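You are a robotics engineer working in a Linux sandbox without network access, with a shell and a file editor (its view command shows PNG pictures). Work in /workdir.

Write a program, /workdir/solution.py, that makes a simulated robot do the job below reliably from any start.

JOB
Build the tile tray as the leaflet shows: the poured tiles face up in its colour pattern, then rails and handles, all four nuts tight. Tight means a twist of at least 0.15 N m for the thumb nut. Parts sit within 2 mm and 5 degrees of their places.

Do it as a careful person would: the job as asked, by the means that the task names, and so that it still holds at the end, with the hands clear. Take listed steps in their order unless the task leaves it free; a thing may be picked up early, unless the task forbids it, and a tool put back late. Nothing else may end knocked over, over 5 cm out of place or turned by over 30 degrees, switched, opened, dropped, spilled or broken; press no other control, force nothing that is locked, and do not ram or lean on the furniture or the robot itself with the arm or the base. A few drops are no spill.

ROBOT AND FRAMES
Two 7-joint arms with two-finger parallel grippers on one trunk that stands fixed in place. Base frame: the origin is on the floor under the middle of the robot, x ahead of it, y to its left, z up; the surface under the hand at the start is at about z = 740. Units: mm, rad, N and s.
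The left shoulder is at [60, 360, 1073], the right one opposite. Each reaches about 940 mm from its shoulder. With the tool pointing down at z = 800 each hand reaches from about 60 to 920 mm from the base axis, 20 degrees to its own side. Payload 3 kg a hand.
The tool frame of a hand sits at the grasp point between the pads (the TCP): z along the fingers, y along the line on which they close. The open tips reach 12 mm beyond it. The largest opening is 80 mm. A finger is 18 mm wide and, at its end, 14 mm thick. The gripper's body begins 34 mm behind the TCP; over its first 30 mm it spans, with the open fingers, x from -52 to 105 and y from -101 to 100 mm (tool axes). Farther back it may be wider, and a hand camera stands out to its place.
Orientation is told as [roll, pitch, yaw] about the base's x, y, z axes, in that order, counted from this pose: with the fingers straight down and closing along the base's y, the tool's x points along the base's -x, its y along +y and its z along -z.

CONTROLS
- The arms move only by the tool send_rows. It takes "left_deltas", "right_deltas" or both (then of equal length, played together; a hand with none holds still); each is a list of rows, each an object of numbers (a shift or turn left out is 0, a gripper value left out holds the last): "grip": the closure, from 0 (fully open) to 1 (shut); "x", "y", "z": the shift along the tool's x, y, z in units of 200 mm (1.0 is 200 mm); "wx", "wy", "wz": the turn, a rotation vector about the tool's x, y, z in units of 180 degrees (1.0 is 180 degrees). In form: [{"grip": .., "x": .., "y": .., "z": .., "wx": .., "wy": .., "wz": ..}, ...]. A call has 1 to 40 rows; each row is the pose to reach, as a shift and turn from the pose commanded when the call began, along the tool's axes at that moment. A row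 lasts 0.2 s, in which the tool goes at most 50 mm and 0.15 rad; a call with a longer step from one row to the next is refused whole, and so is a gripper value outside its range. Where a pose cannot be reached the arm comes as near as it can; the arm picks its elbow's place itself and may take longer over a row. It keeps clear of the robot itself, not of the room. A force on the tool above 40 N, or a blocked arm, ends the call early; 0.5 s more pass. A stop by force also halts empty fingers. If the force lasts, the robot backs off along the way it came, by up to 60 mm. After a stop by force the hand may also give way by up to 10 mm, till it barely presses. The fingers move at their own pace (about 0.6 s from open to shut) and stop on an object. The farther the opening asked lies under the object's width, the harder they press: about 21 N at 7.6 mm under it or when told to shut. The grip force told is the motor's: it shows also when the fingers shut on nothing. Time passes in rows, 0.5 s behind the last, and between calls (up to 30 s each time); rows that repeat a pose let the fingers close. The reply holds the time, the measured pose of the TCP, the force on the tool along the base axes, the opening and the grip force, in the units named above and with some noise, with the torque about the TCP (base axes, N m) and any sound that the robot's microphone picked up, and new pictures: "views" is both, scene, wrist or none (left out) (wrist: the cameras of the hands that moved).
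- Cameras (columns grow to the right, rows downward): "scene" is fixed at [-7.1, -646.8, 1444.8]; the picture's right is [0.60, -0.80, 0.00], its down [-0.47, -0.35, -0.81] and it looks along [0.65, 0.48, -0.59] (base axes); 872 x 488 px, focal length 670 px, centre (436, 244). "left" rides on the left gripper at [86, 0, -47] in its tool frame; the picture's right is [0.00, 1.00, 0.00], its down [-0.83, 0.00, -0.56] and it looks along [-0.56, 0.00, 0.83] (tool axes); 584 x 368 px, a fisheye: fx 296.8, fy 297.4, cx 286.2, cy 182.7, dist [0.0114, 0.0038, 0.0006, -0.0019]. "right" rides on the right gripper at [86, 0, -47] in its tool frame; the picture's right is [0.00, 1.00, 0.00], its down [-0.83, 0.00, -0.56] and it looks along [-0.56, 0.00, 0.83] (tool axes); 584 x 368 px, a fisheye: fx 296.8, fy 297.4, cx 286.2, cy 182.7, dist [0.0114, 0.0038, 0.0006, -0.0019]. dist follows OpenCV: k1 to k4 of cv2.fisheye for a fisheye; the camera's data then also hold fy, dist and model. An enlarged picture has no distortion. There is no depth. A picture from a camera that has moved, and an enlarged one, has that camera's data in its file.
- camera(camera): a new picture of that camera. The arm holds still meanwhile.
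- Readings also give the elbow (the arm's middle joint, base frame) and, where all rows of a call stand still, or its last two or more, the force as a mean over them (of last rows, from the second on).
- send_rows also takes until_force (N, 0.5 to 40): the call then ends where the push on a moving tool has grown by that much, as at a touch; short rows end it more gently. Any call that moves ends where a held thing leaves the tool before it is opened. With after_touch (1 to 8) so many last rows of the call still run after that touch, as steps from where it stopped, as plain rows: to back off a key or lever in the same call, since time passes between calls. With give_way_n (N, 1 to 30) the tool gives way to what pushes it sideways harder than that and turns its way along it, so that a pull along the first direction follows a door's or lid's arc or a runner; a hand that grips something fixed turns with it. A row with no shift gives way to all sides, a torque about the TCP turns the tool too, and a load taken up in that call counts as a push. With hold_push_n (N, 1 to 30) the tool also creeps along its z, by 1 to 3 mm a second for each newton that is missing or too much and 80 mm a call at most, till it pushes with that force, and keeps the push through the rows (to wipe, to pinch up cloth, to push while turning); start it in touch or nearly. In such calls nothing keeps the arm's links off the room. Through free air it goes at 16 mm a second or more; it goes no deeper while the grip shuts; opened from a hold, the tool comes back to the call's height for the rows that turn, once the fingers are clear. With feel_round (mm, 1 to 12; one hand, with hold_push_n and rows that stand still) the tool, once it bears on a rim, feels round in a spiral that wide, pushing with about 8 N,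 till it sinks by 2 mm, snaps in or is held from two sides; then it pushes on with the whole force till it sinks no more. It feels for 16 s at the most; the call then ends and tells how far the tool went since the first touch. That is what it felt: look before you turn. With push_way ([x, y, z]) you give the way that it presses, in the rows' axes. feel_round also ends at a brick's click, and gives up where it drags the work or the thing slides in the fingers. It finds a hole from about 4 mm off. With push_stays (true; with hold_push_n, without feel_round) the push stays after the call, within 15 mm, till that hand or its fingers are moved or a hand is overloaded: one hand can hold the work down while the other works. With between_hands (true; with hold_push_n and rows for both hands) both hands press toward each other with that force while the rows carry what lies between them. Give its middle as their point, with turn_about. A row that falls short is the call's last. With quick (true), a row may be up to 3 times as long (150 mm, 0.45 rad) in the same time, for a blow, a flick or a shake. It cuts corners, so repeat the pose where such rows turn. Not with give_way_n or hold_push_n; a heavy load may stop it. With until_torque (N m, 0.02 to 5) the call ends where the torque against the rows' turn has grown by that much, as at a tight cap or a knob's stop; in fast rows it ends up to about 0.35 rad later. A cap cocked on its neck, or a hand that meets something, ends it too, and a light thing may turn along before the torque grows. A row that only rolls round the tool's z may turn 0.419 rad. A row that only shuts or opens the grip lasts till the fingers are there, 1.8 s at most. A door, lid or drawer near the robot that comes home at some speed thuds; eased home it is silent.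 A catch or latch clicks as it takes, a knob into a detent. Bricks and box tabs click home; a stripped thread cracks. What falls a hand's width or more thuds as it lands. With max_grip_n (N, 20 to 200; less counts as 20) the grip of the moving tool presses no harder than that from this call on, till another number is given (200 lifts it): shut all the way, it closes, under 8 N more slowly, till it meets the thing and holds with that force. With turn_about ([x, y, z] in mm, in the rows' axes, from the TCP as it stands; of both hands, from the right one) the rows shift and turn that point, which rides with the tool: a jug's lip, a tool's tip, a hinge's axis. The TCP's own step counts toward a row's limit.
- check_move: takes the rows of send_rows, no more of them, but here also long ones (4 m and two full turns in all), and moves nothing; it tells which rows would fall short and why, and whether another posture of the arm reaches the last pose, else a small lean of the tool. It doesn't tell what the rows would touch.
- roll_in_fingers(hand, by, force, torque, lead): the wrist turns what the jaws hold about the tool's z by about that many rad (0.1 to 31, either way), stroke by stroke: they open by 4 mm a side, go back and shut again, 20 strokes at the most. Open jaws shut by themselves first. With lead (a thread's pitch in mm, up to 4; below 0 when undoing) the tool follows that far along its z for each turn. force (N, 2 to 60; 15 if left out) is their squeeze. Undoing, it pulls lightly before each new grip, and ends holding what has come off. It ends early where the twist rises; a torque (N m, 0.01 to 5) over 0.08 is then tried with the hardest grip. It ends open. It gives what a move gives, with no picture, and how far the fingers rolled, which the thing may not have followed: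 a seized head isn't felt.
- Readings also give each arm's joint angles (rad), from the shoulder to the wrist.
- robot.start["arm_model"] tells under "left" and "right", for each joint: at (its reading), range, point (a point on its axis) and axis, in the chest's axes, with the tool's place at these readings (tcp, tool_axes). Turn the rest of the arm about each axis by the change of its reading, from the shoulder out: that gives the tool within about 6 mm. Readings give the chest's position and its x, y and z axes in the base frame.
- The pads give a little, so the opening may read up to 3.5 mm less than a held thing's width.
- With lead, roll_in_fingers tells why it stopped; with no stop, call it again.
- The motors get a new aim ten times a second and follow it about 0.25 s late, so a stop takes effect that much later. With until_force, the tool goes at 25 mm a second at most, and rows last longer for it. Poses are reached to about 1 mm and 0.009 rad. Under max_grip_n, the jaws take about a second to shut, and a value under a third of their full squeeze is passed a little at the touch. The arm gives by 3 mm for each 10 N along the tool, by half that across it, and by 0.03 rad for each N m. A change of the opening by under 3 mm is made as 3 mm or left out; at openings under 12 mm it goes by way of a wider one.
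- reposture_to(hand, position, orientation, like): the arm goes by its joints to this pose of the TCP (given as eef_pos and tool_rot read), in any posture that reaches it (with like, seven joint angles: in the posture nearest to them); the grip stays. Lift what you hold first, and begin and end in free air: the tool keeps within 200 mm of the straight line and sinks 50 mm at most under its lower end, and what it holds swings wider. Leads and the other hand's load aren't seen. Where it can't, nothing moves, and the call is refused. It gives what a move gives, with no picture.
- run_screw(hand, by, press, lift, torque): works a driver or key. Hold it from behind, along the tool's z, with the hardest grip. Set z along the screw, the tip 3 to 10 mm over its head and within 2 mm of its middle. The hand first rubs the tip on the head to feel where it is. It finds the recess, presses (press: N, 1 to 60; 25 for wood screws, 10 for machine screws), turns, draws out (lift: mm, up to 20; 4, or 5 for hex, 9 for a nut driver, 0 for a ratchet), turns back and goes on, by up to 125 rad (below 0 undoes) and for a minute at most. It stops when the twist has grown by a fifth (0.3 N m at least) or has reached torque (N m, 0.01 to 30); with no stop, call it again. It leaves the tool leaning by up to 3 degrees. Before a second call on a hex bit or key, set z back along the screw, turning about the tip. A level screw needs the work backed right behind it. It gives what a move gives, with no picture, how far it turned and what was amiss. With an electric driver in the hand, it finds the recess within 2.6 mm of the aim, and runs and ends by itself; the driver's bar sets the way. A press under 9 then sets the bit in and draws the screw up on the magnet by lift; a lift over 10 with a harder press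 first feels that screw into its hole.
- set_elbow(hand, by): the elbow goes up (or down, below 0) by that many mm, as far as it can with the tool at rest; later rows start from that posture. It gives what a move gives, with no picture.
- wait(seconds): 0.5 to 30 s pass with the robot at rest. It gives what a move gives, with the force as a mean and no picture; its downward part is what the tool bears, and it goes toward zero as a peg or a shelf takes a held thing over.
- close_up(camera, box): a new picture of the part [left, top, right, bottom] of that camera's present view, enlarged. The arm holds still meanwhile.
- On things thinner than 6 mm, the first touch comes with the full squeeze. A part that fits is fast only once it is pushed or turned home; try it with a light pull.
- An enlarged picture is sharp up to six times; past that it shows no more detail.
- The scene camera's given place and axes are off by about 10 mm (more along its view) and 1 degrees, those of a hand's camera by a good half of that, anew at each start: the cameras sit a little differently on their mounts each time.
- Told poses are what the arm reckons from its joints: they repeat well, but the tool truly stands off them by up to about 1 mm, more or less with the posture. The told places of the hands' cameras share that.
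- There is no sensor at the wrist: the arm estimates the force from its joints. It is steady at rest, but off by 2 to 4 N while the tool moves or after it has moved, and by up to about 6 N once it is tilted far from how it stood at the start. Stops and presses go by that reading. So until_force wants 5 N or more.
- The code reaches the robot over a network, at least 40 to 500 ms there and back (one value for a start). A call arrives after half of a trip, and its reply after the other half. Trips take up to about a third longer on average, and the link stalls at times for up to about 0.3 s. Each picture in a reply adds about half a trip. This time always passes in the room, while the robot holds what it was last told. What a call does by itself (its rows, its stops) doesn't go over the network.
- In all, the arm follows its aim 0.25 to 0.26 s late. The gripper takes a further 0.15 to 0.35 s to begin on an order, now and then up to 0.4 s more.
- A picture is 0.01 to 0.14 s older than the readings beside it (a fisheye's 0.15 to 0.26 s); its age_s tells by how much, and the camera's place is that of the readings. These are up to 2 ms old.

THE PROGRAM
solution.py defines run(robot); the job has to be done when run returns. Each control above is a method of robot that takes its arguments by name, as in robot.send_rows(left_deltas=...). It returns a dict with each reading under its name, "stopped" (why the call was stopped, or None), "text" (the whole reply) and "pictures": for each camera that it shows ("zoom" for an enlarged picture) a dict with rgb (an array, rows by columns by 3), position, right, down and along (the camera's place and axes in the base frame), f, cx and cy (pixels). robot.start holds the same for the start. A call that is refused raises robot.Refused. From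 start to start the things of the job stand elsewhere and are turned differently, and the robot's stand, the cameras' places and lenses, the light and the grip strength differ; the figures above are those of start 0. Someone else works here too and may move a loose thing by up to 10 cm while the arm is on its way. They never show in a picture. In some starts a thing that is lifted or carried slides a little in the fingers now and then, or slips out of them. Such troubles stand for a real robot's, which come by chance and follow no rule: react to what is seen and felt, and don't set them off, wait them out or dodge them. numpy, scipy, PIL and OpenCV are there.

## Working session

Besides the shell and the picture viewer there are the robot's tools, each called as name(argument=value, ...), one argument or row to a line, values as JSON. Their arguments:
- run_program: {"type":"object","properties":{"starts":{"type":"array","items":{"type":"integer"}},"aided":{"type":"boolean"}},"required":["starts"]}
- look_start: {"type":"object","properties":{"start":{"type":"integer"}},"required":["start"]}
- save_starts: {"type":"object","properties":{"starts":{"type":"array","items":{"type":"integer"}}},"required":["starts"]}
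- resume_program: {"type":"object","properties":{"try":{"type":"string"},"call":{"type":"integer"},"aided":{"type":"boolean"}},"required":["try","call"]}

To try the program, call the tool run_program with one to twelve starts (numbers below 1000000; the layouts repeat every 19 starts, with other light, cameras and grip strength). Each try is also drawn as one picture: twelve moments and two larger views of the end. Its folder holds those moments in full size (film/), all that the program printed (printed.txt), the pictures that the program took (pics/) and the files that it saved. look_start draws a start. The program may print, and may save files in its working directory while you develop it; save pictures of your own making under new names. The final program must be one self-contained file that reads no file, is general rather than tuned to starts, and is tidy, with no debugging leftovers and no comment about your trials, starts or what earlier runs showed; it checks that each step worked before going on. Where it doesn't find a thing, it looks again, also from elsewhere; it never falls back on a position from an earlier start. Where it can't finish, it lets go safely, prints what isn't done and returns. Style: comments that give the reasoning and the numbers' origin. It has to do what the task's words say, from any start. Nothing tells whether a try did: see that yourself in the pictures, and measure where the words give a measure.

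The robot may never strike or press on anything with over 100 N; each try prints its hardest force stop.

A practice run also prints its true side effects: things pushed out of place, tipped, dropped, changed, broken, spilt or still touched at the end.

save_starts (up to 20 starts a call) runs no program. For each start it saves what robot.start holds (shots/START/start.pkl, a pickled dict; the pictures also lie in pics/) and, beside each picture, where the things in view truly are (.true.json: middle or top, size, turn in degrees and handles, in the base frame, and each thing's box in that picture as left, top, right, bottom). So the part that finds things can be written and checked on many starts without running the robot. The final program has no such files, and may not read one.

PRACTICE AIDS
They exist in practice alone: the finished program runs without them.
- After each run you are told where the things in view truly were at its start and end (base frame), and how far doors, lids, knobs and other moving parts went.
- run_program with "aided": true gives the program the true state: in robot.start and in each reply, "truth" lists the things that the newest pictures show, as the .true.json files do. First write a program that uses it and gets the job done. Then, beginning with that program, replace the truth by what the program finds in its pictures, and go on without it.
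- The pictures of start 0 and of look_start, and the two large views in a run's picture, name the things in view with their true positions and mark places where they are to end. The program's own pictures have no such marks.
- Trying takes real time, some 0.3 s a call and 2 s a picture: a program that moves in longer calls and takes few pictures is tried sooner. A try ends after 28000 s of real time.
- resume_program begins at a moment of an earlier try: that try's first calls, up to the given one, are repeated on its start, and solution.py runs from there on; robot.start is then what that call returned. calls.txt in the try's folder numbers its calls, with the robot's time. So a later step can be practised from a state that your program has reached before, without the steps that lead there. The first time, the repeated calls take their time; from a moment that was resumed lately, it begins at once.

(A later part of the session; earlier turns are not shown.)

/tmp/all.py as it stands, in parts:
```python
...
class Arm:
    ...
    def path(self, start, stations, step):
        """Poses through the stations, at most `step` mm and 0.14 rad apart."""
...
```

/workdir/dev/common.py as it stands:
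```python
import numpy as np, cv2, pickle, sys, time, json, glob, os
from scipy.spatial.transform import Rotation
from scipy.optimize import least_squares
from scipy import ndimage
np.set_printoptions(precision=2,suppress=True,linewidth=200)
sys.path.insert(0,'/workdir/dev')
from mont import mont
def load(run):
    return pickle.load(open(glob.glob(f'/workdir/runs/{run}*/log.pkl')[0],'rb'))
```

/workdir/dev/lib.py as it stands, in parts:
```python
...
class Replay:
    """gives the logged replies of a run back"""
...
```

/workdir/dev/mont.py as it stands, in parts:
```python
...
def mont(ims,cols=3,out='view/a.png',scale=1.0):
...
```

```bash
cd /workdir && cat src/g_job.py
```

```text
# ----------------------------------------------------------------------------
# The job
# ----------------------------------------------------------------------------

# Tool poses (x, y to the arm's own side, z, pitch) from which the two cameras see the whole table,
# and further ones for when something isn't found.
SURVEY = ((700, 250, 1070, 0.1), (600, 430, 1070, 0.2), (470, 270, 1070, 0.25))
SEARCH = ((780, 480, 1000, 0.15), (600, 60, 1060, 0.35), (450, 500, 1000, 0.3), (420, 80, 1000, 0.3))
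# Views of the tray for calibrating a camera: (swing, pitch, aside), as varied as the reach allows.
CALIBRATION = ((0.8, 0.05, 70), (0.1, 0.35, -100), (-0.1, 0.25, 100), (-0.8, 0.05, -70))

CLOSE = np.array([20, 20, 0.7, 0, 0, 0.4])          # a close-up also shows the arm's error in height
GRIPPED = np.array([1.5, 0.3, 0.7, 0.004, 0.015, 0.008])  # the pads leave a held part little freedom
SLID = np.array([8, 1, 8, 0.01, 0.2, 0.02])
PLACED = np.array([5, 5, 3, 0.1, 0.1, 0.1])


def box(pose, length, width, height):
    return apply(pose, list(itertools.product((-length / 2, length / 2), (-width / 2, width / 2), (0, height))))


def displacement(kind, first, second):
    """How far a part's corners lie apart between two poses."""
    return float(np.linalg.norm(apply(first, CORNERS[kind]) - apply(second, CORNERS[kind]), axis=1).max())


def hand_eye(tools, sightings, tray):
    """The camera's mount with which all sightings of the level tray agree best, and their
    misfit in units of a sighting's noise (0.3 mm, 1.2 mrad)."""
    def misfits(values):
        mount, back = nudged(MOUNT, values[:6]), inverse(nudged(tray, np.array([*values[6:9], 0, 0, values[9]])))
        errors = [back @ tool @ mount @ sighting for tool, sighting in zip(tools, sightings)]
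        return np.array([values[8] / 0.4, *np.ravel([[e[:3, 3] / 0.3, turn_of(e[:3, :3]) / 0.0012] for e in errors])])

    result = least_squares(misfits, np.zeros(10), x_scale=[1, 1, 1, 0.01, 0.01, 0.01, 1, 1, 1, 0.01])
    return nudged(MOUNT, result.x[:6]), nudged(tray, np.array([*result.x[6:9], 0, 0, result.x[9]])), np.sqrt(np.mean(result.fun ** 2))


class Job:
    def __init__(self, robot):
        readings = dict(robot.start)
        self.arms = [Arm(robot, readings, name) for name in ("left", "right")]
        self.table = Table()
        self.planner = Planner(self.table, self.arms)

    # -- getting about

    def travel(self, arm, goal, gap=None):
        """Sends the other arm home, then this one to a pose."""
        for other in self.arms:
            if other is not arm and apart(other.aim, other.home) > 20:
                self.route(other, other.home)
        self.route(arm, goal, gap)

    def hover(self, arm, goal, gap=None):
        """Goes to a pose, or as much higher as the hand needs there."""
        points = apply(goal, hand_points(round(gap or arm.gap)))
        self.travel(arm, raised(goal, max(5 - self.table.relief(5).clearance(points), 0)), gap)

    def route(self, arm, goal, gap=None):
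        """Up, across and down: as low as is safe, so that a slipping part doesn't fall far,
        and rather round the leaflet than over it."""
        relief = self.table.relief(12)
        if self.table.leaflet is None:  # the tallest thing could then be anywhere
            relief.fill(CORNERS["leaflet"][:, 2].max() + 15)
        elif apart(arm.aim, goal) > 40:  # someone may have put a part in the way since the last look
            relief.fill(HANDLE_HEIGHT)
        points = hand_points(round(max(arm.gap, gap or 0)))
        if arm.thing:
            points = np.vstack([points, apply(arm.held, Thing(arm.thing.kind, np.eye(4)).points)])
        middle = arm.pose_at((arm.coordinates(arm.aim) + arm.coordinates(goal)) / 2)
        options = []
        for detour in (0, 80, 160, 240):
            stations = [shifted(middle, (-detour, 0, 0)), goal] if detour else [goal]
            if not detour or arm.reaches(stations[0]) and stations[0][0, 3] > 330:
                poses = [arm.aim, *arm.path(arm.aim, stations, 15)]
                height = 10 + max(pose[2, 3] - relief.clearance(apply(pose, points)) for pose in poses)
                options.append((max(height, min(arm.aim[2, 3], goal[2, 3])) + detour / 4, height, stations))
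        _, height, stations = min(options, key=lambda option: option[0])
        lifted = [raised(pose, max(height - pose[2, 3], 0)) for pose in (arm.aim, *stations)]
        # Each corner is given twice: the arm follows late and would cut it.
        first = [lifted[0]] * 2 if height > arm.aim[2, 3] + 1 else []
        last = [lifted[-1], goal] if height > goal[2, 3] + 1 else []
        arm.move(*first, *lifted[1:], *last, goal, gap=gap)

    # -- looking

    def pictures(self, spots):
        """Views of the table from both sides, with the fingers nearly shut to hide little."""
        views = []
        for arm in sorted(self.arms, key=lambda arm: -apart(arm.aim, arm.home)):
            for x, y, z, pitch in spots:
                self.travel(arm, upright((x, y * arm.side, z), 0, pitch), None if arm.thing else 14)
                views.append((arm, arm.look()))
        return views

    def find_ground(self, views):
        """Finds the table, the leaflet and the tray."""
        table = self.table
        table.find_outline(views)
        if table.outline is None:
            raise Mishap("the table wasn't found")
        table.leaflet = table.find_large(views, "leaflet") or table.leaflet
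        table.tray = table.find_large(views, "tray") or table.tray
        if not (table.leaflet and table.tray):
            raise Mishap("the tray or the leaflet wasn't found")

    def calibrate(self, arm):
        """The cameras sit up to 10 mm and a degree off their told mounts; the tray serves as a target."""
        tools, sightings, tray = [], [], self.table.tray.pose
        for swing, pitch, aside in CALIBRATION:
            self.hover(arm, arm.vantage(tray[:3, 3] + UP * FLOOR, 290, swing, pitch, aside), 14)
            view = arm.zoom(box(tray, 280, 230, STUD_TOP))
            pose, _ = fit(view, SHAPES["tray"], tray, spans=(16, 8))
            pose, support = fit(view, SHAPES["tray"], pose, freedom=FREE, spans=(6, 3, 1.5, 1))
            if support > 0.5:
                tools.append(view.tool)
                sightings.append(inverse(view.pose) @ pose)
        if len(tools) < 3:
            raise Mishap(f"the {arm.name} camera doesn't show the tray clearly")
        mount, tray, misfit = hand_eye(tools, sightings, level(*tray[:2, 3], TABLE_Z, yaw_of(tray)))
        note('calibrate', arm.name, len(tools), misfit, (inverse(MOUNT) @ mount)[:3, 3], tray[:3, 3])  # dbg
        if misfit > 3.5:
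            raise Mishap(f"the views of the {arm.name} camera don't agree")
        arm.mount, self.table.tray.pose = mount, tray

    def get_bearings(self):
        for attempt in range(3):
            try:
                views = self.pictures(SURVEY + SEARCH[:2 * attempt])
                self.find_ground([view for _, view in views])
                for arm in reversed(self.arms):
                    self.calibrate(arm)
                for arm, view in views:
                    view.pose = view.tool @ arm.mount
                tray = self.table.tray
                self.find_ground([view for _, view in views])
                self.table.tray = tray
                self.table.observe([view for _, view in views])
                return
            except Mishap as mishap:
                trouble = mishap
                note('bearings', mishap)  # dbg
        raise Unfinished(trouble)

    def survey(self, spots=SURVEY):
        """Looks over the whole table again."""
        table, views = self.table, [view for _, view in self.pictures(spots)]
        tray = table.find_large(views, "tray")
        if tray:  # once parts are in, only one of its two symmetric poses is the right one
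            pose = max(symmetric("tray", tray.pose), key=lambda pose: pose[:3, 0] @ table.tray.pose[:3, 0])
            if displacement("tray", pose, table.tray.pose) > 4:
                note('tray moved', displacement("tray", pose, table.tray.pose))  # dbg
                table.tray.pose = pose
        table.observe(views)
        note('survey', tray is not None, dict(table.missing()))  # dbg

    def glance(self, arm):
        """Brings the parts under a hand up to date."""
        missing = self.table.missing()
        self.table.observe([arm.look()])
        if self.table.missing() - missing:
            raise Mishap(f"a part is no longer where it was: {dict(self.table.missing() - missing)}")

    def measure_tray(self, view, *others):
        """Refits the tray in a close-up; `others` are bodies in the picture that aren't on the table."""
        tray = self.table.tray
        around = [*self.table.bodies(tray), *others]
        start = level(*tray.pose[:2, 3], TABLE_Z, yaw_of(tray.pose))
        for spans in ((3, 1.5, 1), (9, 4, 1.5, 1)):
            pose, support = fit(view, SHAPES["tray"], start, around, CLOSE, spans)
            note('  tray', support, pose[:3, 3], np.degrees(yaw_of(pose)), 'moved', displacement("tray", pose, tray.pose))  # dbg
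            if support > 0.4:
                tray.pose = pose
                return
        raise Mishap("the tray isn't where it was")

    def measure_held(self, arm, view):
        """Refits the part in the fingers; tells whether it has slid."""
        shape, before, around = SHAPES[arm.thing.kind], view.tool @ arm.held, self.table.bodies()
        axes = np.array([1, 1, 1, 0, 0, 0]) if arm.thing.kind == "nut" else 1  # its outline hardly shows a tilt
        pose, support = fit(view, shape, before, around, GRIPPED * axes, (1.5, 1))
        other, other_support = fit(view, shape, before, around, SLID * axes, (6, 3, 1.5, 1))
        note('  held', support, *dpose(before, pose), 'loose', other_support, *dpose(before, other))  # dbg
        slid = displacement(arm.thing.kind, pose, other) > 1.5 and other_support > support + 0.06
        if max(support, other_support) < 0.25:
            raise Mishap("the part doesn't show in the fingers")
        arm.held = inverse(view.tool) @ (other if slid else pose)
        return slid

    # -- handling parts

    def close_on(self, arm, tool, opening, width):
        """Comes down round a thing and shuts the fingers."""
        arm.set_gap(opening)
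        arm.move(raised(tool, 20), step=30)
        self.planner.trying = tool
        if arm.feel(tool, 8, 9) and arm.pose[2, 3] > tool[2, 3] + 2:
            raise Mishap("the fingers met something on their way down")
        gripped_at = arm.pose
        arm.set_gap(0)
        if not width - 4.5 < arm.gap < width + 2:  # the pads give by up to 3.5 mm
            raise Mishap(f"the fingers shut to {arm.gap} mm on a thing {width} mm wide")
        return gripped_at

    def pick(self, grip):
        arm, thing, table = grip.arm, grip.thing, self.table
        handling, way = HANDLING[thing.kind], inverse(grip.pose) @ grip.tool
        note('pick', thing.kind, arm.name, thing.pose[:3, 3], 'cost', grip.cost, 'lean', np.degrees(np.arccos(-way[2, 2])))  # dbg
        self.planner.trying = grip.tool
        self.hover(arm, raised(grip.tool, 110 if handling.symmetry == 2 else 75), OPEN)
        self.glance(arm)
        if thing not in table.loose or apart(thing.pose, grip.pose) > 15:
            raise Mishap("the part has been moved")
        view = arm.zoom(thing.corners + 0.4 * (thing.corners - thing.corners.mean(0)) * (handling.symmetry > 2))
        if thing.freedom is ON_TABLE:
            thing.freedom = CLOSE
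        found = table.confirm(view, thing, (3, 1.5, 1))
        note('  part', found, thing.pose[:3, 3], np.degrees(yaw_of(thing.pose)), 'moved', (thing.pose - grip.pose)[:3, 3])  # dbg
        if thing.freedom is CLOSE:
            thing.freedom = ON_TABLE
        if not found:
            raise Mishap("the part doesn't show clearly from close by")
        pose = max(symmetric(thing.kind, thing.pose), key=lambda pose: pose[:3, 0] @ grip.pose[:3, 0])
        tool = pose @ way
        opening = self.planner.opening(table.relief(1, thing), tool, handling.width)
        if opening is None:
            raise Mishap("there is no room for the fingers")
        arm.held = as_held(pose, self.close_on(arm, tool, opening, handling.width))
        arm.thing = thing
        table.loose.remove(thing)
        table.in_hand.append(thing)
        arm.move(raised(tool, 35), raised(tool, 35), step=15)
        self.measure_held(arm, arm.zoom(box(arm.pose @ arm.held, *(CORNERS[thing.kind].max(0) * (2, 2, 1) + (16, 16, 0)))))

    def let_go(self, arm, slack):
        """Opens the fingers; returns the part, posed where it was."""
        thing, arm.thing = arm.thing, None
        thing.pose = arm.pose @ arm.held
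        self.table.in_hand.remove(thing)
        arm.set_gap(HANDLING[thing.kind].width + 2 * slack)
        return thing

    def set_down(self, arm, takers, reserved=()):
        """Lays the held part on a free spot."""
        planner, table, thing = self.planner, self.table, arm.thing
        width = HANDLING[thing.kind].width
        for _ in range(3):
            thing.pose = arm.pose @ arm.held
            pose = planner.rest(arm, arm.held, planner.resting_poses(thing, takers, reserved), table.relief(2), width)
            if pose is None:
                raise Unfinished("there is no free spot on the table")
            if apart(pose @ inverse(arm.held), arm.aim) < 30 and arm.aim[2, 3] > pose[2, 3] + 70:
                break
            self.travel(arm, raised(pose @ inverse(arm.held), 70))
            table.observe([arm.look()])
            if table.relief(12).clearance(Thing(thing.kind, pose).points) > -1:
                break
        note('set down', thing.kind, pose[:3, 3])  # dbg
        tool = pose @ inverse(arm.held)
        self.travel(arm, raised(tool, 16))
        arm.feel(raised(tool, -1), 6, 6)
        self.let_go(arm, 4)
        thing.pose, thing.freedom = level(*thing.pose[:2, 3], TABLE_Z, yaw_of(thing.pose)), ON_TABLE
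        table.loose.append(thing)
        arm.move(raised(arm.aim, 30))

    def shift(self, move):
        if move is None:
            raise Mishap("a part can't be gripped where it lies")
        self.pick(move.grip)
        self.set_down(move.grip.arm, move.takers, move.reserved)

    def slide_tray(self, places):
        """One step toward a spot where the arms reach all of these places."""
        table = self.table
        grip, goal, in_the_way = self.planner.tray_move(places)
        note('tray move', goal[:3, 3], np.degrees(yaw_of(goal)), [thing.kind for thing in in_the_way])  # dbg
        if in_the_way:
            reserved = [(SHAPES["tray"], pose) for pose in between(table.tray.pose, goal)]
            self.shift(self.planner.freeing_move(in_the_way, self.arms, reserved))
            return
        arm, way = grip.arm, inverse(grip.pose) @ grip.tool
        self.planner.trying = grip.tool
        self.travel(arm, raised(grip.tool, 130), OPEN)
        self.glance(arm)
        self.measure_tray(arm.zoom(box(table.tray.pose, 270, 220, STUD_TOP)))
        if any(swept(table.tray.pose, goal, thing.points) for thing in table.loose):
            return
        self.close_on(arm, table.tray.pose @ way, grip.opening, BAR_WIDTH + 1)
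        blocked = arm.send([pose @ way for pose in between(table.tray.pose, goal)[1:]], 8, until_force=20)
        table.tray.pose = arm.pose @ inverse(way)
        arm.set_gap(grip.opening)
        arm.move(raised(arm.aim, 130), raised(arm.aim, 130), step=30)
        arm.set_gap(OPEN)
        self.measure_tray(arm.zoom(box(table.tray.pose, 290, 240, STUD_TOP)))
        if blocked:
            raise Mishap(blocked)

    # -- mounting

    def line_up(self, arm, place):
        """Brings the held part to where one picture shows both it and its place; returns the
        tool's pose with the part seated. A bar would hide its studs, so it waits beside the tray."""
        table, handling = self.table, HANDLING[place.kind]
        is_bar = handling.symmetry == 2
        for _ in range(3):
            _, seat = self.planner.seat(arm, arm.held, place, table.relief(2), leeway=3)
            if seat is None:
                raise Mishap("the part can't be mounted as it is held")
            way, tool = inverse(table.tray.pose) @ seat, seat @ inverse(arm.held)
            outward = unit(seat[:3, 3] - apply(table.tray.pose, UP * place.z))
            self.planner.trying = tool
            self.hover(arm, shifted(tool, outward * 35 * is_bar + UP * (36 if place.kind in COLOURS else handling.entry + 14)))
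            size = (200, 150) if is_bar else (110, 110)
            view = arm.zoom(np.vstack([box(level(*tool[:2, 3], seat[2, 3], yaw_of(seat)), *size, 0),
                                       apply(arm.pose @ arm.held, CORNERS[place.kind])]))
            slid = self.measure_held(arm, view)
            self.measure_tray(view, (SHAPES[place.kind], view.tool @ arm.held))
            if not slid and apart(table.tray.pose @ way, seat) < 6:
                break
        return table.tray.pose @ way @ inverse(arm.held)

    def lower(self, arm, place, tool):
        """Lowers a tile or a bar by feel till it may be let go; tells whether it got there."""
        handling = HANDLING[place.kind]
        drop = min(self.planner.drop(self.table.relief(2), place.kind, tool), handling.drop)
        arm.move(raised(tool, handling.entry + 10), raised(tool, handling.entry + 10), raised(tool, handling.entry + 4), step=20)
        arm.feel(raised(tool, drop), 5, 7)
        note('  lowered', drop, *dpose(raised(tool, drop), arm.pose, True))  # dbg
        if arm.pose[2, 3] > tool[2, 3] + drop + 2:
            return False
        # Each move lands with a new small error: a tile that hangs off centre gets another try.
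        for _ in range(3 * (place.kind in COLOURS)):
            if apart(arm.pose, tool) < 0.6:
                break
            arm.move(raised(tool, drop + 3), raised(tool, drop), step=3)
            note('  again', *dpose(raised(tool, drop), arm.pose, True))  # dbg
        return True

    def start_nut(self, arm, place, tool):
        """Sets a nut on its stud. A centred one sinks 3 mm over the tip, one that misses under 1 mm."""
        top = raised(tool, HANDLING["nut"].entry)
        arm.move(raised(top, 3), step=10)
        arm.feel(raised(top, -8), 1, 5)
        note('  nut', *dpose(top, arm.pose, True))  # dbg
        return arm.pose[2, 3] < top[2, 3] - 2 and apart(arm.pose, top) < 1.3

    def tighten(self, arm):
        """Runs the nut down its 6 turns of 1 mm thread, to twice the twist that counts as tight."""
        for _ in range(5):
            reply = arm.call("roll_in_fingers", hand=arm.name, by=25, torque=0.3, lead=1.0)
            arm.forget_aim()
            note('  rolled', reply.get('fingers rolled'), reply['stopped'], arm.pose[:3, 3])  # dbg
            if reply["stopped"]:
                return "twist" in reply["stopped"]
        return False

    def seated(self, arm, place):
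        """Looks at a part just mounted; a bar from its side, where a raised end shows."""
        table, seat = self.table, self.table.tray.pose @ place.pose
        view_pose = raised(arm.aim, 60)
        if HANDLING[place.kind].symmetry == 2:
            poses = [upright(apply(pose, (0, 0, 130)), yaw_of(pose) + np.pi / 2) for pose in symmetric(place.kind, seat)]
            view_pose = min(poses, key=lambda pose: self.planner.strain(arm, pose) + arm.twist(pose))
        arm.move(raised(arm.aim, 25), step=25)
        self.hover(arm, view_pose, OPEN)
        view = arm.zoom(box(seat, *(CORNERS[place.kind].max(0) * (2, 2, 1) + (70, 70, 0))))
        self.measure_tray(view, (SHAPES[place.kind], seat))
        seat = table.tray.pose @ place.pose
        freedom = PLACED * ((1, 1, 1, 0, 0, 0) if place.kind == "nut" else 1)
        pose, support = fit(view, SHAPES[place.kind], seat, table.bodies(), freedom, (4, 2, 1))
        note('  seated', support, displacement(place.kind, seat, pose), *dpose(seat, pose))  # dbg
        return True

    def mount(self, grip, place):
        arm = grip.arm
        self.pick(grip)
        for _ in range(4):
            tool = self.line_up(arm, place)
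            if (self.start_nut if place.kind == "nut" else self.lower)(arm, place, tool):
                break
            arm.move(raised(tool, HANDLING[place.kind].entry + 10), step=10)
        else:
            raise Mishap("the part won't go into its place")
        if place.kind == "nut":
            tight = self.tighten(arm)
            self.table.tray.pose = shifted(self.table.tray.pose, (arm.pose - tool)[:3, 3] * (1, 1, 0))
        self.let_go(arm, 4 + 2 * (place.kind == "nut"))
        if place.kind == "nut" and not tight:
            raise Mishap("the nut didn't come tight")
        if not self.seated(arm, place):
            raise Mishap("the part doesn't sit in its place")
        self.table.built.append(place)

    def advance(self, place):
        """One step toward filling a place."""
        table, planner = self.table, self.planner
        things = [thing for thing in table.loose if thing.kind == place.kind]
        if not things:
            self.survey(SEARCH)
            if not any(thing.kind == place.kind for thing in table.loose):
                raise Mishap(f"no {place.kind} part is to be seen")
            return
        open_places = [other for other in PLACES if other not in table.built]
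        if not planner.workable(open_places):
            self.slide_tray(open_places)
        elif grip := planner.mounting_grip(place):
            self.mount(grip, place)
        else:
            self.shift(planner.freeing_move(things, planner.takers(place)))

    def recover(self):
        """Frees the hands and looks at everything anew."""
        for arm in self.arms:
            arm.call("wait", seconds=0.5)
            arm.forget_aim()
            if arm.thing and abs(arm.gap - HANDLING[arm.thing.kind].width + 1) < 4:
                arm.move(raised(arm.aim, 35), step=15)
                self.set_down(arm, self.arms)
                continue
            if arm.thing:
                self.table.in_hand.remove(arm.thing)
                arm.thing = None
            elif arm.readings[arm.name + "_grip_force"] > 5 and arm.gap > 3:
                arm.set_gap(arm.gap + 8)
            if arm.aim[2, 3] < TABLE_Z + 120:
                arm.move(raised(arm.aim, 60), step=20)
        self.survey()

    def fill(self, place):
        note('=== PLACE', PLACES.index(place), place.kind)  # dbg
        trouble, mishaps = None, 0
        for _ in range(30):
            try:
                if trouble:
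                    self.recover()
                    trouble = None
                self.planner.trying = None
                self.arms[0].robot.checkpoint(self)  # dbg
                self.advance(place)
            except Mishap as mishap:
                trouble, mishaps = mishap, mishaps + 1
                print('mishap at', PLACES.index(place), place.kind, mishap)  # dbg
                note('!!! MISHAP', mishap)  # dbg
                if self.planner.trying is not None:
                    self.planner.failed.append(self.planner.trying)
            if place in self.table.built:
                return
            if mishaps > 8:
                break
        raise Unfinished(trouble or "no way was found to bring the next part to its place")

    def retire(self):
        """Lays down what is still held and takes both hands away."""
        for arm in self.arms:
            try:
                if arm.thing:
                    self.set_down(arm, self.arms)
                self.route(arm, arm.home, OPEN)
            except (Mishap, Unfinished) as trouble:
                print(f"The {arm.name} hand couldn't be put away: {trouble}")


def run(robot):
    robot = Rec(robot)  # dbg
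    job = Job(robot)
    try:
        if not robot.restore(job):  # dbg
          job.get_bearings()
        for place in PLACES:
            if place not in job.table.built:  # dbg
              job.fill(place)
    except Unfinished as trouble:
        left = Counter(place.kind for place in PLACES if place not in job.table.built)
        print(f"Not finished, since {trouble}. Still to be mounted: {dict(left)}")
    except Exception:  # dbg
        robot.save(); raise  # dbg
    job.retire()
    robot.save()  # dbg
```

```bash
cd /workdir && cat dev/build.py dev/rec.py dev/lib.py dev/mock.py dev/sv.py dev/mont.py; ls runs | tail -8; ls runs/016_start137
```

```text
import sys,glob,pickle,base64,re,os
def source(dev=True):
    s=''.join(open(f).read() for f in sorted(glob.glob('/workdir/src/*.py')))
    if dev: return s+open('/workdir/dev/rec.py').read()
    out=[]; dedent=False
    for l in s.split('\n'):
        if l.endswith('# dbg'):
            dedent=l.split('#')[0].rstrip().endswith(':') and l.strip().startswith('if'); continue
        out.append(l[2:] if dedent else l); dedent=False
    return '\n'.join(out)
if __name__=='__main__':
    a=sys.argv[1:]; s=source(a[:1]!=['final'])
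    for x in a:
        if x.startswith('resume='):
            run,n=x[7:].split(':'); states=pickle.load(open(glob.glob(f'/workdir/runs/{run}*/log.pkl')[0],'rb'))[1]
            s+=f'\nRESUME={base64.b64encode(pickle.dumps((int(n),states[int(n)])))!r}\n'
        if x.startswith('stop='): s+=f'\nSTOP_AFTER={x[5:]}\n'
        if x.startswith('with='): s+='\n'+open(x[5:]).read()
    compile(s,'solution.py','exec'); open('/workdir/solution.py','w').write(s)

import time as _time, pickle as _pickle, base64 as _b64, sys as _sys
np.set_printoptions(precision=2,suppress=True,linewidth=200)
_OUT=[_sys.stdout]; RESUME=None; STOP_AFTER=None
def note(*a): print('##',*[('%.2f'%x if isinstance(x,(float,np.floating)) else x) for x in a],file=_OUT[0],flush=True)
def dpose(a,b,world=False):
    e=inverse(a)@b
    return (b-a)[:3,3] if world else e[:3,3],(turn_of(e[:3,:3])*1000).round()
def state_of(job):
    t=job.table; th=lambda x:None if x is None else (x.kind,x.pose.copy(),None if x.freedom is ON_TABLE else x.freedom)
    return dict(outline=t.outline,tray=th(t.tray),leaflet=th(t.leaflet),loose=[th(x) for x in t.loose],built=[PLACES.index(p) for p in t.built],
        arms=[dict(mount=a.mount,aim=a.aim,landings=a.landings,lens={k:v for k,v in a.lens.items() if k!='rgb'}) for a in job.arms],failed=list(job.planner.failed),
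        readings={k:v for k,v in job.arms[0].readings.items() if k not in('pictures','text')})
def put_state(job,s):
    t=job.table; th=lambda x:Thing(x[0],x[1],ON_TABLE if x[2] is None else x[2])
    t.outline=s['outline']; t.tray=th(s['tray']); t.leaflet=th(s['leaflet']); t.loose=[th(x) for x in s['loose']]; t.built=[PLACES[i] for i in s['built']]
    for a,d in zip(job.arms,s['arms']):
        a.__dict__.update(d); a.lens=dict(d['lens'],rgb=np.zeros((368,584,3),np.uint8))
    job.planner.failed=list(s['failed']); job.arms[0].readings.update(s['readings'])
def _slim(r):
    r=dict(r)
    if r.get('pictures'): r['pictures']={k:{a:b for a,b in v.items() if a!='rgb'} for k,v in r['pictures'].items()}
    return r
class Rec:
    def __init__(s,robot):
        s.robot=robot; s.start=dict(robot.start); s.Refused=robot.Refused; s.n=0; s.states={}; s.log={0:('start',{},_slim(s.start))}
        s.state=None; s.live=type(robot).__name__!='Replay'; s.t0=_time.time()
        if RESUME:
            s.n,s.state=RESUME if isinstance(RESUME,tuple) else _pickle.loads(_b64.b64decode(RESUME))
            s.start=dict(s.state['readings'],pictures={'left':None,'right':None})
        if s.live: _OUT[0]=open('trace.txt','w')
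    def restore(s,job):
        if s.state: put_state(job,s.state)
        return bool(s.state)
    def checkpoint(s,job):
        s.states[s.n]=state_of(job); note('checkpoint',s.n,'real %.0f'%(_time.time()-s.t0)); s.save()
        if STOP_AFTER and len(job.table.built)>=STOP_AFTER: raise Unfinished('told to stop')
    def __getattr__(s,name):
        def call(**kw):
            t=_time.time(); s.n+=1
            try: r=getattr(s.robot,name)(**kw)
            except s.Refused as e:
                s.log[s.n]=(name,kw,str(e)); note('REFUSED',name,e); raise
            s.log[s.n]=(name,kw,_slim(r))
            short=' '.join(f"{k[:5]}={len(v) if k.endswith('deltas') else v}" for k,v in kw.items())
            h='left' if 'left' in short else 'right'
            if s.live: print(s.n,name,short,'(%.1f)'%(_time.time()-t),*[r[k] for k in('time_s',*[h+k for k in('_eef_pos','_tool_rot','_ft_force','_finger_gap','_grip_force')],'stopped') if r.get(k) is not None],file=_OUT[0],flush=True)
            if s.live and (name not in('send_rows','camera','close_up','wait') or 'sound' in r.get('text','').lower()): print('    TEXT',' | '.join(l for l in r.get('text','').split('\n') if not l.startswith(('left_','right_','chest','time_s','left joints','right joints'))),file=_OUT[0],flush=True)
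            return r
        return call
    def save(s):
        if s.live: _pickle.dump((s.log,s.states),open('log.pkl','wb'))
import sys,glob
sys.path.insert(0,'/workdir/dev')
from common import *
from build import source
open('/tmp/all.py','w').write(source())
exec(compile(source(),'/tmp/all.py','exec'),globals())
def tool_of(r,h): return frame(r[h+'_eef_pos'],Rotation.from_euler('xyz',r[h+'_tool_rot']).as_matrix()@DOWN)
def views_of(log,mounts):
    R={}; out={}
    for i,(n,kw,r) in enumerate(log):
        R.update(r)
        if n in('close_up','camera') and kw['camera']!='scene':
            h=kw['camera']; out[i]=View(r['pictures']['zoom' if n=='close_up' else h],tool_of(R,h),mounts[h],R[h+'_finger_gap']); out[i].arm=h
    return out
def overlay(v,items,around=(),k=2,search=True,im=None):
    if im is None: im=cv2.resize(v.rgb[...,::-1],None,fx=k,fy=k,interpolation=cv2.INTER_CUBIC)
    for shape,pose in items:
        o=Outline(v,shape,pose,[a for a in list(around)+list(items) if a[1] is not pose])
        if len(o)==0: continue
        o.search(4); ok=o.support(pose)
        for p,g in zip(o.pixels,ok): cv2.circle(im,tuple(np.round((p+0.5)*k*16-8).astype(int)),16,(0,255,0) if g else (0,0,255),-1,cv2.LINE_AA,4)
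    return im
class Done(BaseException): pass
class Replay:
    """gives the logged replies of a run back"""
    replaying=True
    class Refused(Exception): pass
    def __init__(s,run,first=0,last=10**9):
        s.dir=glob.glob(f'/workdir/runs/{run}*/')[0]; s.log,s.states=pickle.load(open(s.dir+'log.pkl','rb')); s.n=first; s.last=last
        files=sorted((f for f in glob.glob(s.dir+'pics/*.png') if not os.path.basename(f).startswith('000')),key=lambda f:int(os.path.basename(f).split('_')[0]))
        ns=[n for n,(a,b,r) in sorted(s.log.items()) if n and not isinstance(r,str) and r.get('pictures')]
        s.files=dict(zip(ns,files[len(files)-len(ns):]))
        s.start=s.full(0) if first==0 else {}
    def full(s,n):
        r=dict(s.log[n][2])
        if r.get('pictures'):
            r['pictures']={k:dict(v,rgb=cv2.imread(s.files[n] if n else f'{s.dir}pics/000_{k}.png')[...,::-1]) for k,v in r['pictures'].items()}
        return r
    def __getattr__(s,name):
        def call(**kw):
            s.n+=1
            if s.n>s.last or s.n not in s.log: raise Done('end')
            if s.log[s.n][0]!=name: raise Done(f'diverged at {s.n}: {name} for {s.log[s.n][0]}')
            if isinstance(s.log[s.n][2],str): raise s.Refused(s.log[s.n][2])
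            return s.full(s.n)
        return call
def replay(name,first=0,last=10**9):
    global RESUME
    r=Replay(name,first,last); RESUME=(first,r.states[first]) if first else None
    try: run(r)
    except Done as e: print(e)
from sv import *
class FakeRobot:
    start={'pictures':{'left':None,'right':None}}
def arms():
    R={}
    for h,s in(('left',1),('right',-1)): R.update({h+'_eef_pos':[330,520*s,1060],h+'_tool_rot':[0,0,0],h+'_finger_gap':80})
    return [Arm(FakeRobot,R,h) for h in('left','right')]
def play(tb,verbose=False):
    A=arms(); P=Planner(tb,A); ev=[]
    def shift(mv,tag):
        grip,takers,reserved=mv
        held=as_held(grip.pose,grip.tool); th=grip.thing
        pose=P.rest(grip.arm,held,P.resting_poses(th,takers,reserved),tb.relief(2,th),HANDLING[th.kind].width)
        lean=np.degrees(np.arccos(-grip.tool[2,2]))
        ev.append(f'{tag}:{th.kind[:3]}{grip.arm.name[0].upper()}'+(f'/{lean:.0f}' if lean>1 else '')+(f'[{grip.cost:.1f}]' if grip.cost>1.5 else '')); th.pose=pose; grip.arm.aim=pose
    for place in PLACES:
        for attempt in range(10):
            rest=[p for p in PLACES if p not in tb.built]
            if not P.workable(rest):
                grip,goal,way=P.tray_move(rest)
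                if way:
                    reserved=[(SHAPES['tray'],p) for p in between(tb.tray.pose,goal)]
                    g=P.freeing_move(way,A,reserved)
                    if g is None: return ev+['STUCK blockers']
                    shift(g,'b')
                else:
                    ev.append(f'drag{grip.arm.name[0].upper()}{(goal-tb.tray.pose)[:2,3].round().astype(int).tolist()}{np.degrees(wrap(yaw_of(goal)-yaw_of(tb.tray.pose))):.0f}[{grip.cost:.1f}]'); tb.tray.pose=goal
                continue
            g=P.mounting_grip(place)
            if g:
                if g.cost>1.5: ev.append(f'{place.kind[:3]}[{g.cost:.1f}]')
                tb.loose.remove(g.thing); tb.built.append(place); g.arm.aim=tb.tray.pose; break
            things=[t for t in tb.loose if t.kind==place.kind]
            if not things: ev.append('none '+place.kind); tb.built.append(place); break
            g=P.freeing_move(things,P.takers(place))
            if g: shift(g,'r' if g.grip.thing in things else 'n'); continue
            ev.append(f'STUCK {place.kind} {[t.pose[:2,3].round().tolist() for t in things]}'); tb.loose.remove(things[0]); tb.built.append(place); break
        else: return ev+['LOOP '+place.kind]
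    return ev
if __name__=='__main__':
    for st in map(int,sys.argv[1:]):
        t=time.time(); ev=play(table_of(114+st)); print(st,'%.0fs'%(time.time()-t),*ev,flush=True)
from lib import *
def truth(layout):
    seen={}
    for f in glob.glob(f'/workdir/shots/{layout}/pics/*.true.json'):
        d=json.load(open(f))
        for t in (d if isinstance(d,list) else d['things']): seen[(t['name'],tuple(t['centre']))]=t
    return list(seen.values())
COL={'orange':(0,140,255),'magenta':(160,0,255),'teal':(220,220,0),'purple':(220,0,120),'rail':(20,60,140),'handle':(0,0,0),'nut':(0,220,255),'tray':(110,170,210),'leaflet':(200,200,200)}
def chart(tb,res=2.5,extra=()):
    im=np.full((int(900/res),int(1500/res),3),255,np.uint8)
    def P(p): p=np.asarray(p); return np.round(np.column_stack([(800-p[:,1])/res,(1180-p[:,0])/res])).astype(np.int32)
    cv2.fillPoly(im,[P(tb.outline)],(150,200,150))
    for s in(1,-1): cv2.circle(im,tuple(P([[60,360*s]])[0]),int(790/res),(100,100,255),1)
    for t in [tb.leaflet,tb.tray,*tb.loose]:
        if t is None: continue
        pts=apply(t.pose,np.vstack([s.corners for s in SHAPES[t.kind]]))
        cv2.fillPoly(im,[cv2.convexHull(P(pts))],COL[t.kind])
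    for k,p in extra:
        pts=apply(p,np.vstack([s.corners for s in SHAPES[k]])); cv2.polylines(im,[cv2.convexHull(P(pts))],True,(0,0,255),1)
    return im
def counts(tb): return ' '.join(str(sum(t.kind==k for t in tb.loose)) for k in (*COLOURS,'rail','handle','nut'))
def table_of(st):
    ol,tray,leaf,things=pickle.load(open('/workdir/dev/layouts.pkl','rb'))[st]
    tb=Table(); tb.outline=ol; tb.tray=Thing('tray',tray); tb.leaflet=Thing('leaflet',leaf); tb.loose=[Thing(k,p) for k,p,_ in things]
    return tb
import cv2,numpy as np,sys
def mont(ims,cols=3,out='view/a.png',scale=1.0):
    ims=[cv2.imread(i) if isinstance(i,str) else i for i in ims]
    if scale!=1: ims=[cv2.resize(i,None,fx=scale,fy=scale,interpolation=cv2.INTER_AREA) for i in ims]
    w=max(i.shape[1] for i in ims); rows=[]
    for k in range(0,len(ims),cols):
        sub=ims[k:k+cols]; h=max(i.shape[0] for i in sub); row=np.zeros((h,w*cols,3),np.uint8)
        for j,i in enumerate(sub): row[:i.shape[0],j*w:j*w+i.shape[1]]=i
        rows.append(row)
    cv2.imwrite(out,np.vstack(rows))
if __name__=='__main__':
    mont(sys.argv[2:],int(sys.argv[1]))
014_start129
014_start130
014_start131
014_start132
015_start133
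016_start134
016_start137
016_start139
calls.txt
film
film.png
log.pkl
pics
printed.txt
solution.py
trace.txt
```

```bash
cd /workdir && grep -n "=== PLACE 1[2-9]" runs/016_start137/trace.txt; awk '/=== PLACE 12/,0' runs/016_start137/trace.txt | grep '^##' | cut -c1-170 | head -150
```

```text
434:## === PLACE 12 rail
504:## === PLACE 13 rail
552:## === PLACE 14 handle
588:## === PLACE 15 handle
636:## === PLACE 16 nut
673:## === PLACE 17 nut
## === PLACE 12 rail
## checkpoint 292 real 370
## pick rail left [ 621.76 -132.23  740.  ] cost 0.51 lean 0.00
##   part True [ 623.46 -133.13  739.91] 1.55 moved [ 1.7  -0.9  -0.09]
##   held 0.67 [ 0.38 -0.05  0.06] [0. 4. 3.] loose 0.69 [ 0.36 -0.13  0.12] [0. 5. 3.]
##   held 0.52 [-0.06 -0.    0.01] [0. 1. 0.] loose 0.52 [-0.08  0.    0.32] [ 0. -0.  0.]
##   tray 0.34 [679.17  82.09 739.78] 79.39 moved 3.76
##   tray 0.33 [679.06  82.1  739.83] 79.34 moved 3.57
## !!! MISHAP the tray isn't where it was
## set down rail [520. 160. 740.]
## survey True {}
## checkpoint 325 real 405
## pick rail right [520.12 158.95 740.  ] cost 0.51 lean 0.00
##   part True [519.64 160.39 739.88] -89.80 moved [-0.48  1.44 -0.12]
##   held 0.50 [-0.07  0.01  0.03] [-0.  1. -1.] loose 0.52 [ 0.55 -0.01  0.41] [ 0. -2. -1.]
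##   held 0.65 [-0.03 -0.08  0.03] [ 0. -0. -1.] loose 0.67 [ 0.63 -0.17  0.09] [ 0. -1. -1.]
##   tray 0.71 [677.9   81.41 739.81] 78.90 moved 1.88
##   lowered 3.16 [ 0.3  -0.03  0.55] [1. 0. 6.]
##   tray 0.70 [678.19  81.81 739.76] 78.81 moved 0.75
##   seated 0.95 4.25 [-2.09 -1.08  0.08] [-33. -20.  -8.]
## === PLACE 13 rail
## checkpoint 342 real 424
## pick rail left [874.13 129.29 740.  ] cost 3.60 lean 22.00
##   part True [874.82 131.41 740.04] 84.32 moved [0.7  2.12 0.04]
##   held 0.29 [ 0.07 -0.05  0.05] [ 0. -2. -3.] loose 0.72 [-0.39 -0.75 -3.13] [  1. -34.   1.]
## set down rail [820. 360. 740.]
## checkpoint 358 real 441
## pick rail left [819.98 360.53 740.  ] cost 0.33 lean 0.00
##   part True [818.69 360.35 740.08] 90.25 moved [-1.28 -0.18  0.08]
##   held 0.70 [ 0.11 -0.06  0.01] [0. 1. 5.] loose 0.70 [ 0.08 -0.1  -0.12] [0. 3. 5.]
##   held 0.68 [-0.01 -0.01  0.01] [0. 1. 0.] loose 0.68 [-0.04 -0.01 -0.32] [0. 4. 0.]
##   tray 0.47 [678.17  80.58 740.58] 78.74 moved 1.61
##   lowered 3.60 [0.13 0.13 0.32] [ 2.  0. -5.]
##   tray 0.70 [678.97  80.66 740.59] 78.61 moved 1.14
##   seated 0.91 6.85 [3.44 1.6  1.63] [ 48.  24. -10.]
## === PLACE 14 handle
## checkpoint 375 real 460
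## pick handle right [ 694.22 -454.33  740.  ] cost 0.55 lean 0.00
##   part True [ 695.02 -454.44  739.51] 38.75 moved [ 0.81 -0.11 -0.49]
##   held 0.82 [ 0.03 -0.01 -0.11] [ 0. -2. -2.] loose 0.83 [ 0.   -0.19 -0.99] [-0.  8. -4.]
##   held 0.71 [-0.06 -0.05 -0.23] [ 0.  1. -0.] loose 0.71 [-0.02 -0.19 -0.54] [-0. -0. -1.]
##   tray 0.65 [676.44  82.53 740.07] 78.88 moved 3.93
##   lowered 1.00 [-1.08  0.17 11.17] [-2. -4. -3.]
##   held 0.75 [-0.04 -0.05 -0.27] [ 0. -2.  1.] loose 0.75 [-0.01 -0.14 -0.45] [-1. -1.  0.]
##   tray 0.52 [677.3   81.8  739.43] 78.84 moved 1.40
##   lowered 1.00 [0.12 0.52 0.2 ] [ 1. -4.  1.]
##   tray 0.71 [677.41  81.24 740.14] 78.76 moved 1.06
##   seated 0.87 1.99 [-0.23 -0.44 -1.29] [-0. -6. -0.]
## === PLACE 15 handle
## checkpoint 398 real 486
## pick handle right [ 654.39 -284.89  740.  ] cost -0.02 lean 0.00
##   part True [ 654.97 -283.52  739.79] 165.90 moved [ 0.58  1.37 -0.21]
##   held 0.96 [-0.56 -0.03 -0.33] [ 0. -9.  2.] loose 0.99 [-0.54 -0.01 -0.92] [ 0. -4.  3.]
## set down handle [ 600. -180.  740.]
## checkpoint 413 real 501
## pick handle left [ 600.52 -180.15  740.  ] cost 0.88 lean 0.00
##   part True [ 601.14 -182.65  739.81] -0.09 moved [ 0.62 -2.5  -0.19]
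##   held 0.84 [ 1.04 -0.11 -0.07] [ 0. -1.  5.] loose 0.88 [ 1.14 -0.15 -0.63] [ 0. -2.  5.]
##   held 0.90 [-0.   -0.01 -0.18] [ 0. -5. -0.] loose 0.92 [-0.01 -0.03 -1.23] [ 0.  6. -1.]
##   tray 0.58 [678.8   80.49 739.43] 78.48 moved 2.45
##   lowered 1.00 [-0.29  0.55 -0.57] [-0. -2.  3.]
##   tray 0.61 [678.16  80.93 739.45] 78.59 moved 1.08
##   seated 0.85 1.18 [ 0.25  0.37 -0.38] [13.  0. -7.]
## === PLACE 16 nut
## checkpoint 431 real 523
## pick nut right [ 746.37 -351.82  740.  ] cost 0.43 lean 0.00
##   part True [ 746.69 -352.02  739.99] 1.64 moved [ 0.32 -0.2  -0.01]
##   held 0.38 [-0.33 -0.01 -0.13] [0. 0. 0.] loose 0.49 [ 2.16 -0.06 -1.22] [0. 0. 0.]
##   held 0.66 [-0.09 -0.01 -0.1 ] [0. 0. 0.] loose 0.56 [ 0.43 -0.06 -0.47] [0. 0. 0.]
##   tray 0.44 [678.28  80.37 740.24] 78.38 moved 1.39
##   nut [ 0.2   0.48 -4.57] [2. 4. 1.]
##   rolled 18.85 None [563.3 -17.3 792.4]
##   rolled 15.71 None [563.8 -18.3 790.2]
##   rolled 3.67 the twist at the wrist rose to the torque asked for [563.9 -18.4 789.7]
##   tray 0.54 [677.42  80.5  739.99] 79.11 moved 4.15
##   seated 0.74 1.13 [-0.74  0.66  0.54] [0. 0. 0.]
## === PLACE 17 nut
## checkpoint 452 real 714
## pick nut right [ 775.24 -192.62  740.  ] cost -0.02 lean 0.00
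##   part True [ 775.64 -191.26  739.99] -0.56 moved [ 0.39  1.36 -0.01]
##   held 0.39 [-0.51  0.01 -0.18] [0. 0. 0.] loose 0.38 [ 3.32 -0.04 -2.4 ] [0. 0. 0.]
## set down nut [ 620. -160.  740.]
## checkpoint 467 real 729
## pick nut left [ 620.13 -159.6   740.  ] cost 0.88 lean 0.00
##   part True [ 621.21 -160.81  739.96] 0.94 moved [ 1.08 -1.21 -0.04]
##   held 0.34 [ 0.1  -0.02  0.05] [0. 0. 0.] loose 0.36 [ 2.29 -0.16 -1.17] [0. 0. 0.]
##   held 0.50 [ 0.03 -0.03 -0.  ] [0. 0. 0.] loose 0.55 [ 1.33 -0.14 -0.79] [0. 0. 0.]
##   tray 0.50 [677.45  80.1  740.08] 78.85 moved 1.10
##   nut [-0.37  0.5  -3.47] [-0.  2.  1.]
##   rolled 17.80 None [790.9 179.7 792.5]
##   rolled 15.53 None [791.7 179.2 791.1]
##   rolled 11.99 None [792.  179.1 791.3]
##   rolled 0.70 the twist at the wrist rose to the torque asked for [791.3 179.2 791.2]
##   tray 0.18 [673.58  85.45 740.03] 74.96 moved 17.47
##   tray 0.18 [673.82  85.39 740.03] 74.91 moved 17.42
## !!! MISHAP the tray isn't where it was
## survey True {'nut': 1}
## checkpoint 505 real 1004
## pick nut right [ 813.25 -101.98  740.  ] cost 0.40 lean 11.46
##   part True [ 812.07 -101.75  739.98] 1.10 moved [-1.19  0.24 -0.02]
##   held 0.09 [-0.22  0.   -0.17] [0. 0. 0.] loose 0.47 [ 2.48 -0.04 -1.08] [0. 0. 0.]
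## set down nut [ 620. -160.  740.]
## checkpoint 520 real 1021
## pick nut left [ 619.74 -160.05  740.  ] cost 0.89 lean 0.00
##   part True [ 618.19 -161.38  739.96] 29.89 moved [-1.55 -1.33 -0.04]
##   held 0.34 [-0.47 -0.02 -0.14] [0. 0. 0.] loose 0.39 [ 2.09 -0.12 -1.6 ] [0. 0. 0.]
##   held 0.52 [ 0.03 -0.03  0.01] [0. 0. 0.] loose 0.47 [-0.01 -0.19  0.07] [0. 0. 0.]
##   tray 0.63 [677.69  78.9  739.99] 79.04 moved 1.95
##   nut [ 0.53 -0.08  6.55] [-2.  2. -1.]
##   held 0.51 [ 0.03 -0.02  0.01] [0. 0. 0.] loose 0.48 [ 0.13 -0.16 -0.01] [0. 0. 0.]
##   tray 0.60 [677.47  79.21 739.97] 78.96 moved 0.61
##   nut [0.32 0.34 6.38] [ 7. -2. -2.]
##   held 0.48 [ 0.02 -0.02  0.01] [0. 0. 0.] loose 0.46 [ 0.17 -0.16 -0.06] [0. 0. 0.]
##   tray 0.63 [677.39  79.17 739.98] 79.00 moved 0.21
##   nut [ 0.07 -0.53  6.28] [-2.  2. -2.]
##   held 0.48 [ 0.07 -0.02  0.03] [0. 0. 0.] loose 0.47 [-0.07 -0.15  0.14] [0. 0. 0.]
##   tray 0.65 [677.44  78.97 739.99] 78.96 moved 0.31
##   nut [ 0.19 -0.21  6.3 ] [-2. -0.  7.]
## !!! MISHAP the part won't go into its place
## set down nut [820. 300. 740.]
## survey True {'nut': 1}
## checkpoint 572 real 1096
## pick nut left [819.95 298.9  740.  ] cost 0.69 lean 0.00
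##   part True [819.72 300.82 739.96] -27.92 moved [-0.23  1.92 -0.04]
##   held 0.29 [-0.16 -0.01 -0.03] [0. 0. 0.] loose 0.42 [ 2.09 -0.21 -1.18] [0. 0. 0.]
##   held 0.48 [-0.42  0.   -0.13] [0. 0. 0.] loose 0.54 [-2.35 -0.12  1.31] [0. 0. 0.]
##   tray 0.41 [677.48  79.71 739.92] 78.54 moved 1.80
##   nut [-0.29  1.01  5.33] [-3.  3.  2.]
##   held 0.46 [-0.02  0.   -0.01] [0. 0. 0.] loose 0.50 [-0.51  0.04  0.38] [0. 0. 0.]
##   tray 0.53 [677.41  79.5  739.96] 78.53 moved 0.26
##   nut [0.77 0.37 5.19] [ 0.  2. -3.]
##   held 0.46 [0.07 0.01 0.02] [0. 0. 0.] loose 0.46 [-1.96 -0.12  1.62] [0. 0. 0.]
##   tray 0.47 [677.2   79.69 739.94] 78.48 moved 0.41
##   nut [-0.    0.1   5.23] [ 0.  2. -4.]
##   held 0.51 [0.01 0.   0.  ] [0. 0. 0.] loose 0.49 [-2.13 -0.13  1.65] [0. 0. 0.]
##   tray 0.47 [677.39  79.78 739.96] 78.54 moved 0.36
##   nut [-0.3  -0.1   5.01] [-0.  2.  4.]
## !!! MISHAP the part won't go into its place
## set down nut [820. 300. 740.]
## survey True {'nut': 1}
## checkpoint 624 real 1171
## pick nut left [820.31 300.36 740.  ] cost 0.71 lean 0.00
##   part True [819.57 301.33 739.99] -87.87 moved [-0.74  0.97 -0.01]
##   held 0.35 [-0.53 -0.02 -0.16] [0. 0. 0.] loose 0.43 [ 2.15 -0.09 -1.67] [0. 0. 0.]
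##   held 0.48 [-0.24 -0.   -0.04] [0. 0. 0.] loose 0.53 [-1.1  -0.05  0.6 ] [0. 0. 0.]
##   tray 0.53 [678.04  79.14 739.86] 78.87 moved 1.86
##   nut [ 0.04 -0.23  5.22] [ 4. -2.  3.]
##   held 0.44 [-0.03 -0.01  0.03] [0. 0. 0.] loose 0.51 [-0.88 -0.06  0.68] [0. 0. 0.]
##   tray 0.61 [678.04  79.18 739.97] 78.99 moved 0.39
##   nut [ 0.12 -0.31  5.24] [ 3. -0. -3.]
```

```bash
cd /workdir && awk '/=== PLACE 12/,0' runs/016_start137/trace.txt | grep -B3 '^##   tray' | grep close_up | cut -c1-120 | head -24; cat > /tmp/v1.py <<'E'
import sys; sys.path.insert(0,'/workdir/dev')
from lib import *
from mont import mont
r=Replay('016_start137')
ns=[int(a) for a in sys.argv[1:]]
mont([r.files[n] for n in ns],3,scale=0.85)
print([cv2.imread(r.files[n]).shape for n in ns])
E
```

```text
303 close_up camer=left box=[184, 0, 549, 368] (0.9)
336 close_up camer=right box=[4, 0, 409, 368] (0.9)
342 close_up camer=right box=[30, 87, 532, 210] (0.9)
369 close_up camer=left box=[36, 0, 413, 368] (0.9)
375 close_up camer=left box=[51, 81, 527, 202] (1.0)
387 close_up camer=right box=[153, 0, 547, 368] (0.9)
392 close_up camer=right box=[151, 0, 547, 368] (0.9)
398 close_up camer=right box=[38, 82, 524, 229] (0.8)
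425 close_up camer=left box=[41, 0, 409, 368] (1.0)
431 close_up camer=left box=[60, 79, 518, 220] (0.8)
443 close_up camer=right box=[92, 101, 454, 354] (0.9)
452 close_up camer=right box=[134, 52, 411, 298] (0.9)
479 close_up camer=left box=[136, 101, 461, 323] (1.1)
489 close_up camer=left box=[160, 54, 406, 274] (1.0)
532 close_up camer=left box=[133, 100, 457, 321] (0.9)
537 close_up camer=left box=[134, 100, 457, 321] (0.9)
542 close_up camer=left box=[135, 98, 459, 321] (0.9)
547 close_up camer=left box=[132, 99, 459, 321] (0.9)
584 close_up camer=left box=[136, 97, 456, 323] (0.9)
589 close_up camer=left box=[136, 95, 457, 323] (1.0)
594 close_up camer=left box=[137, 97, 458, 323] (1.0)
599 close_up camer=left box=[135, 98, 456, 323] (0.9)
636 close_up camer=left box=[135, 95, 456, 322] (1.0)
641 close_up camer=left box=[134, 96, 457, 321] (0.9)
```

```bash
cd /workdir && python3 /tmp/v1.py 303 336 387 443 452 479
```

```text
[(584, 584, 3), (584, 584, 3), (584, 584, 3), (584, 584, 3), (584, 584, 3), (584, 584, 3)]
```

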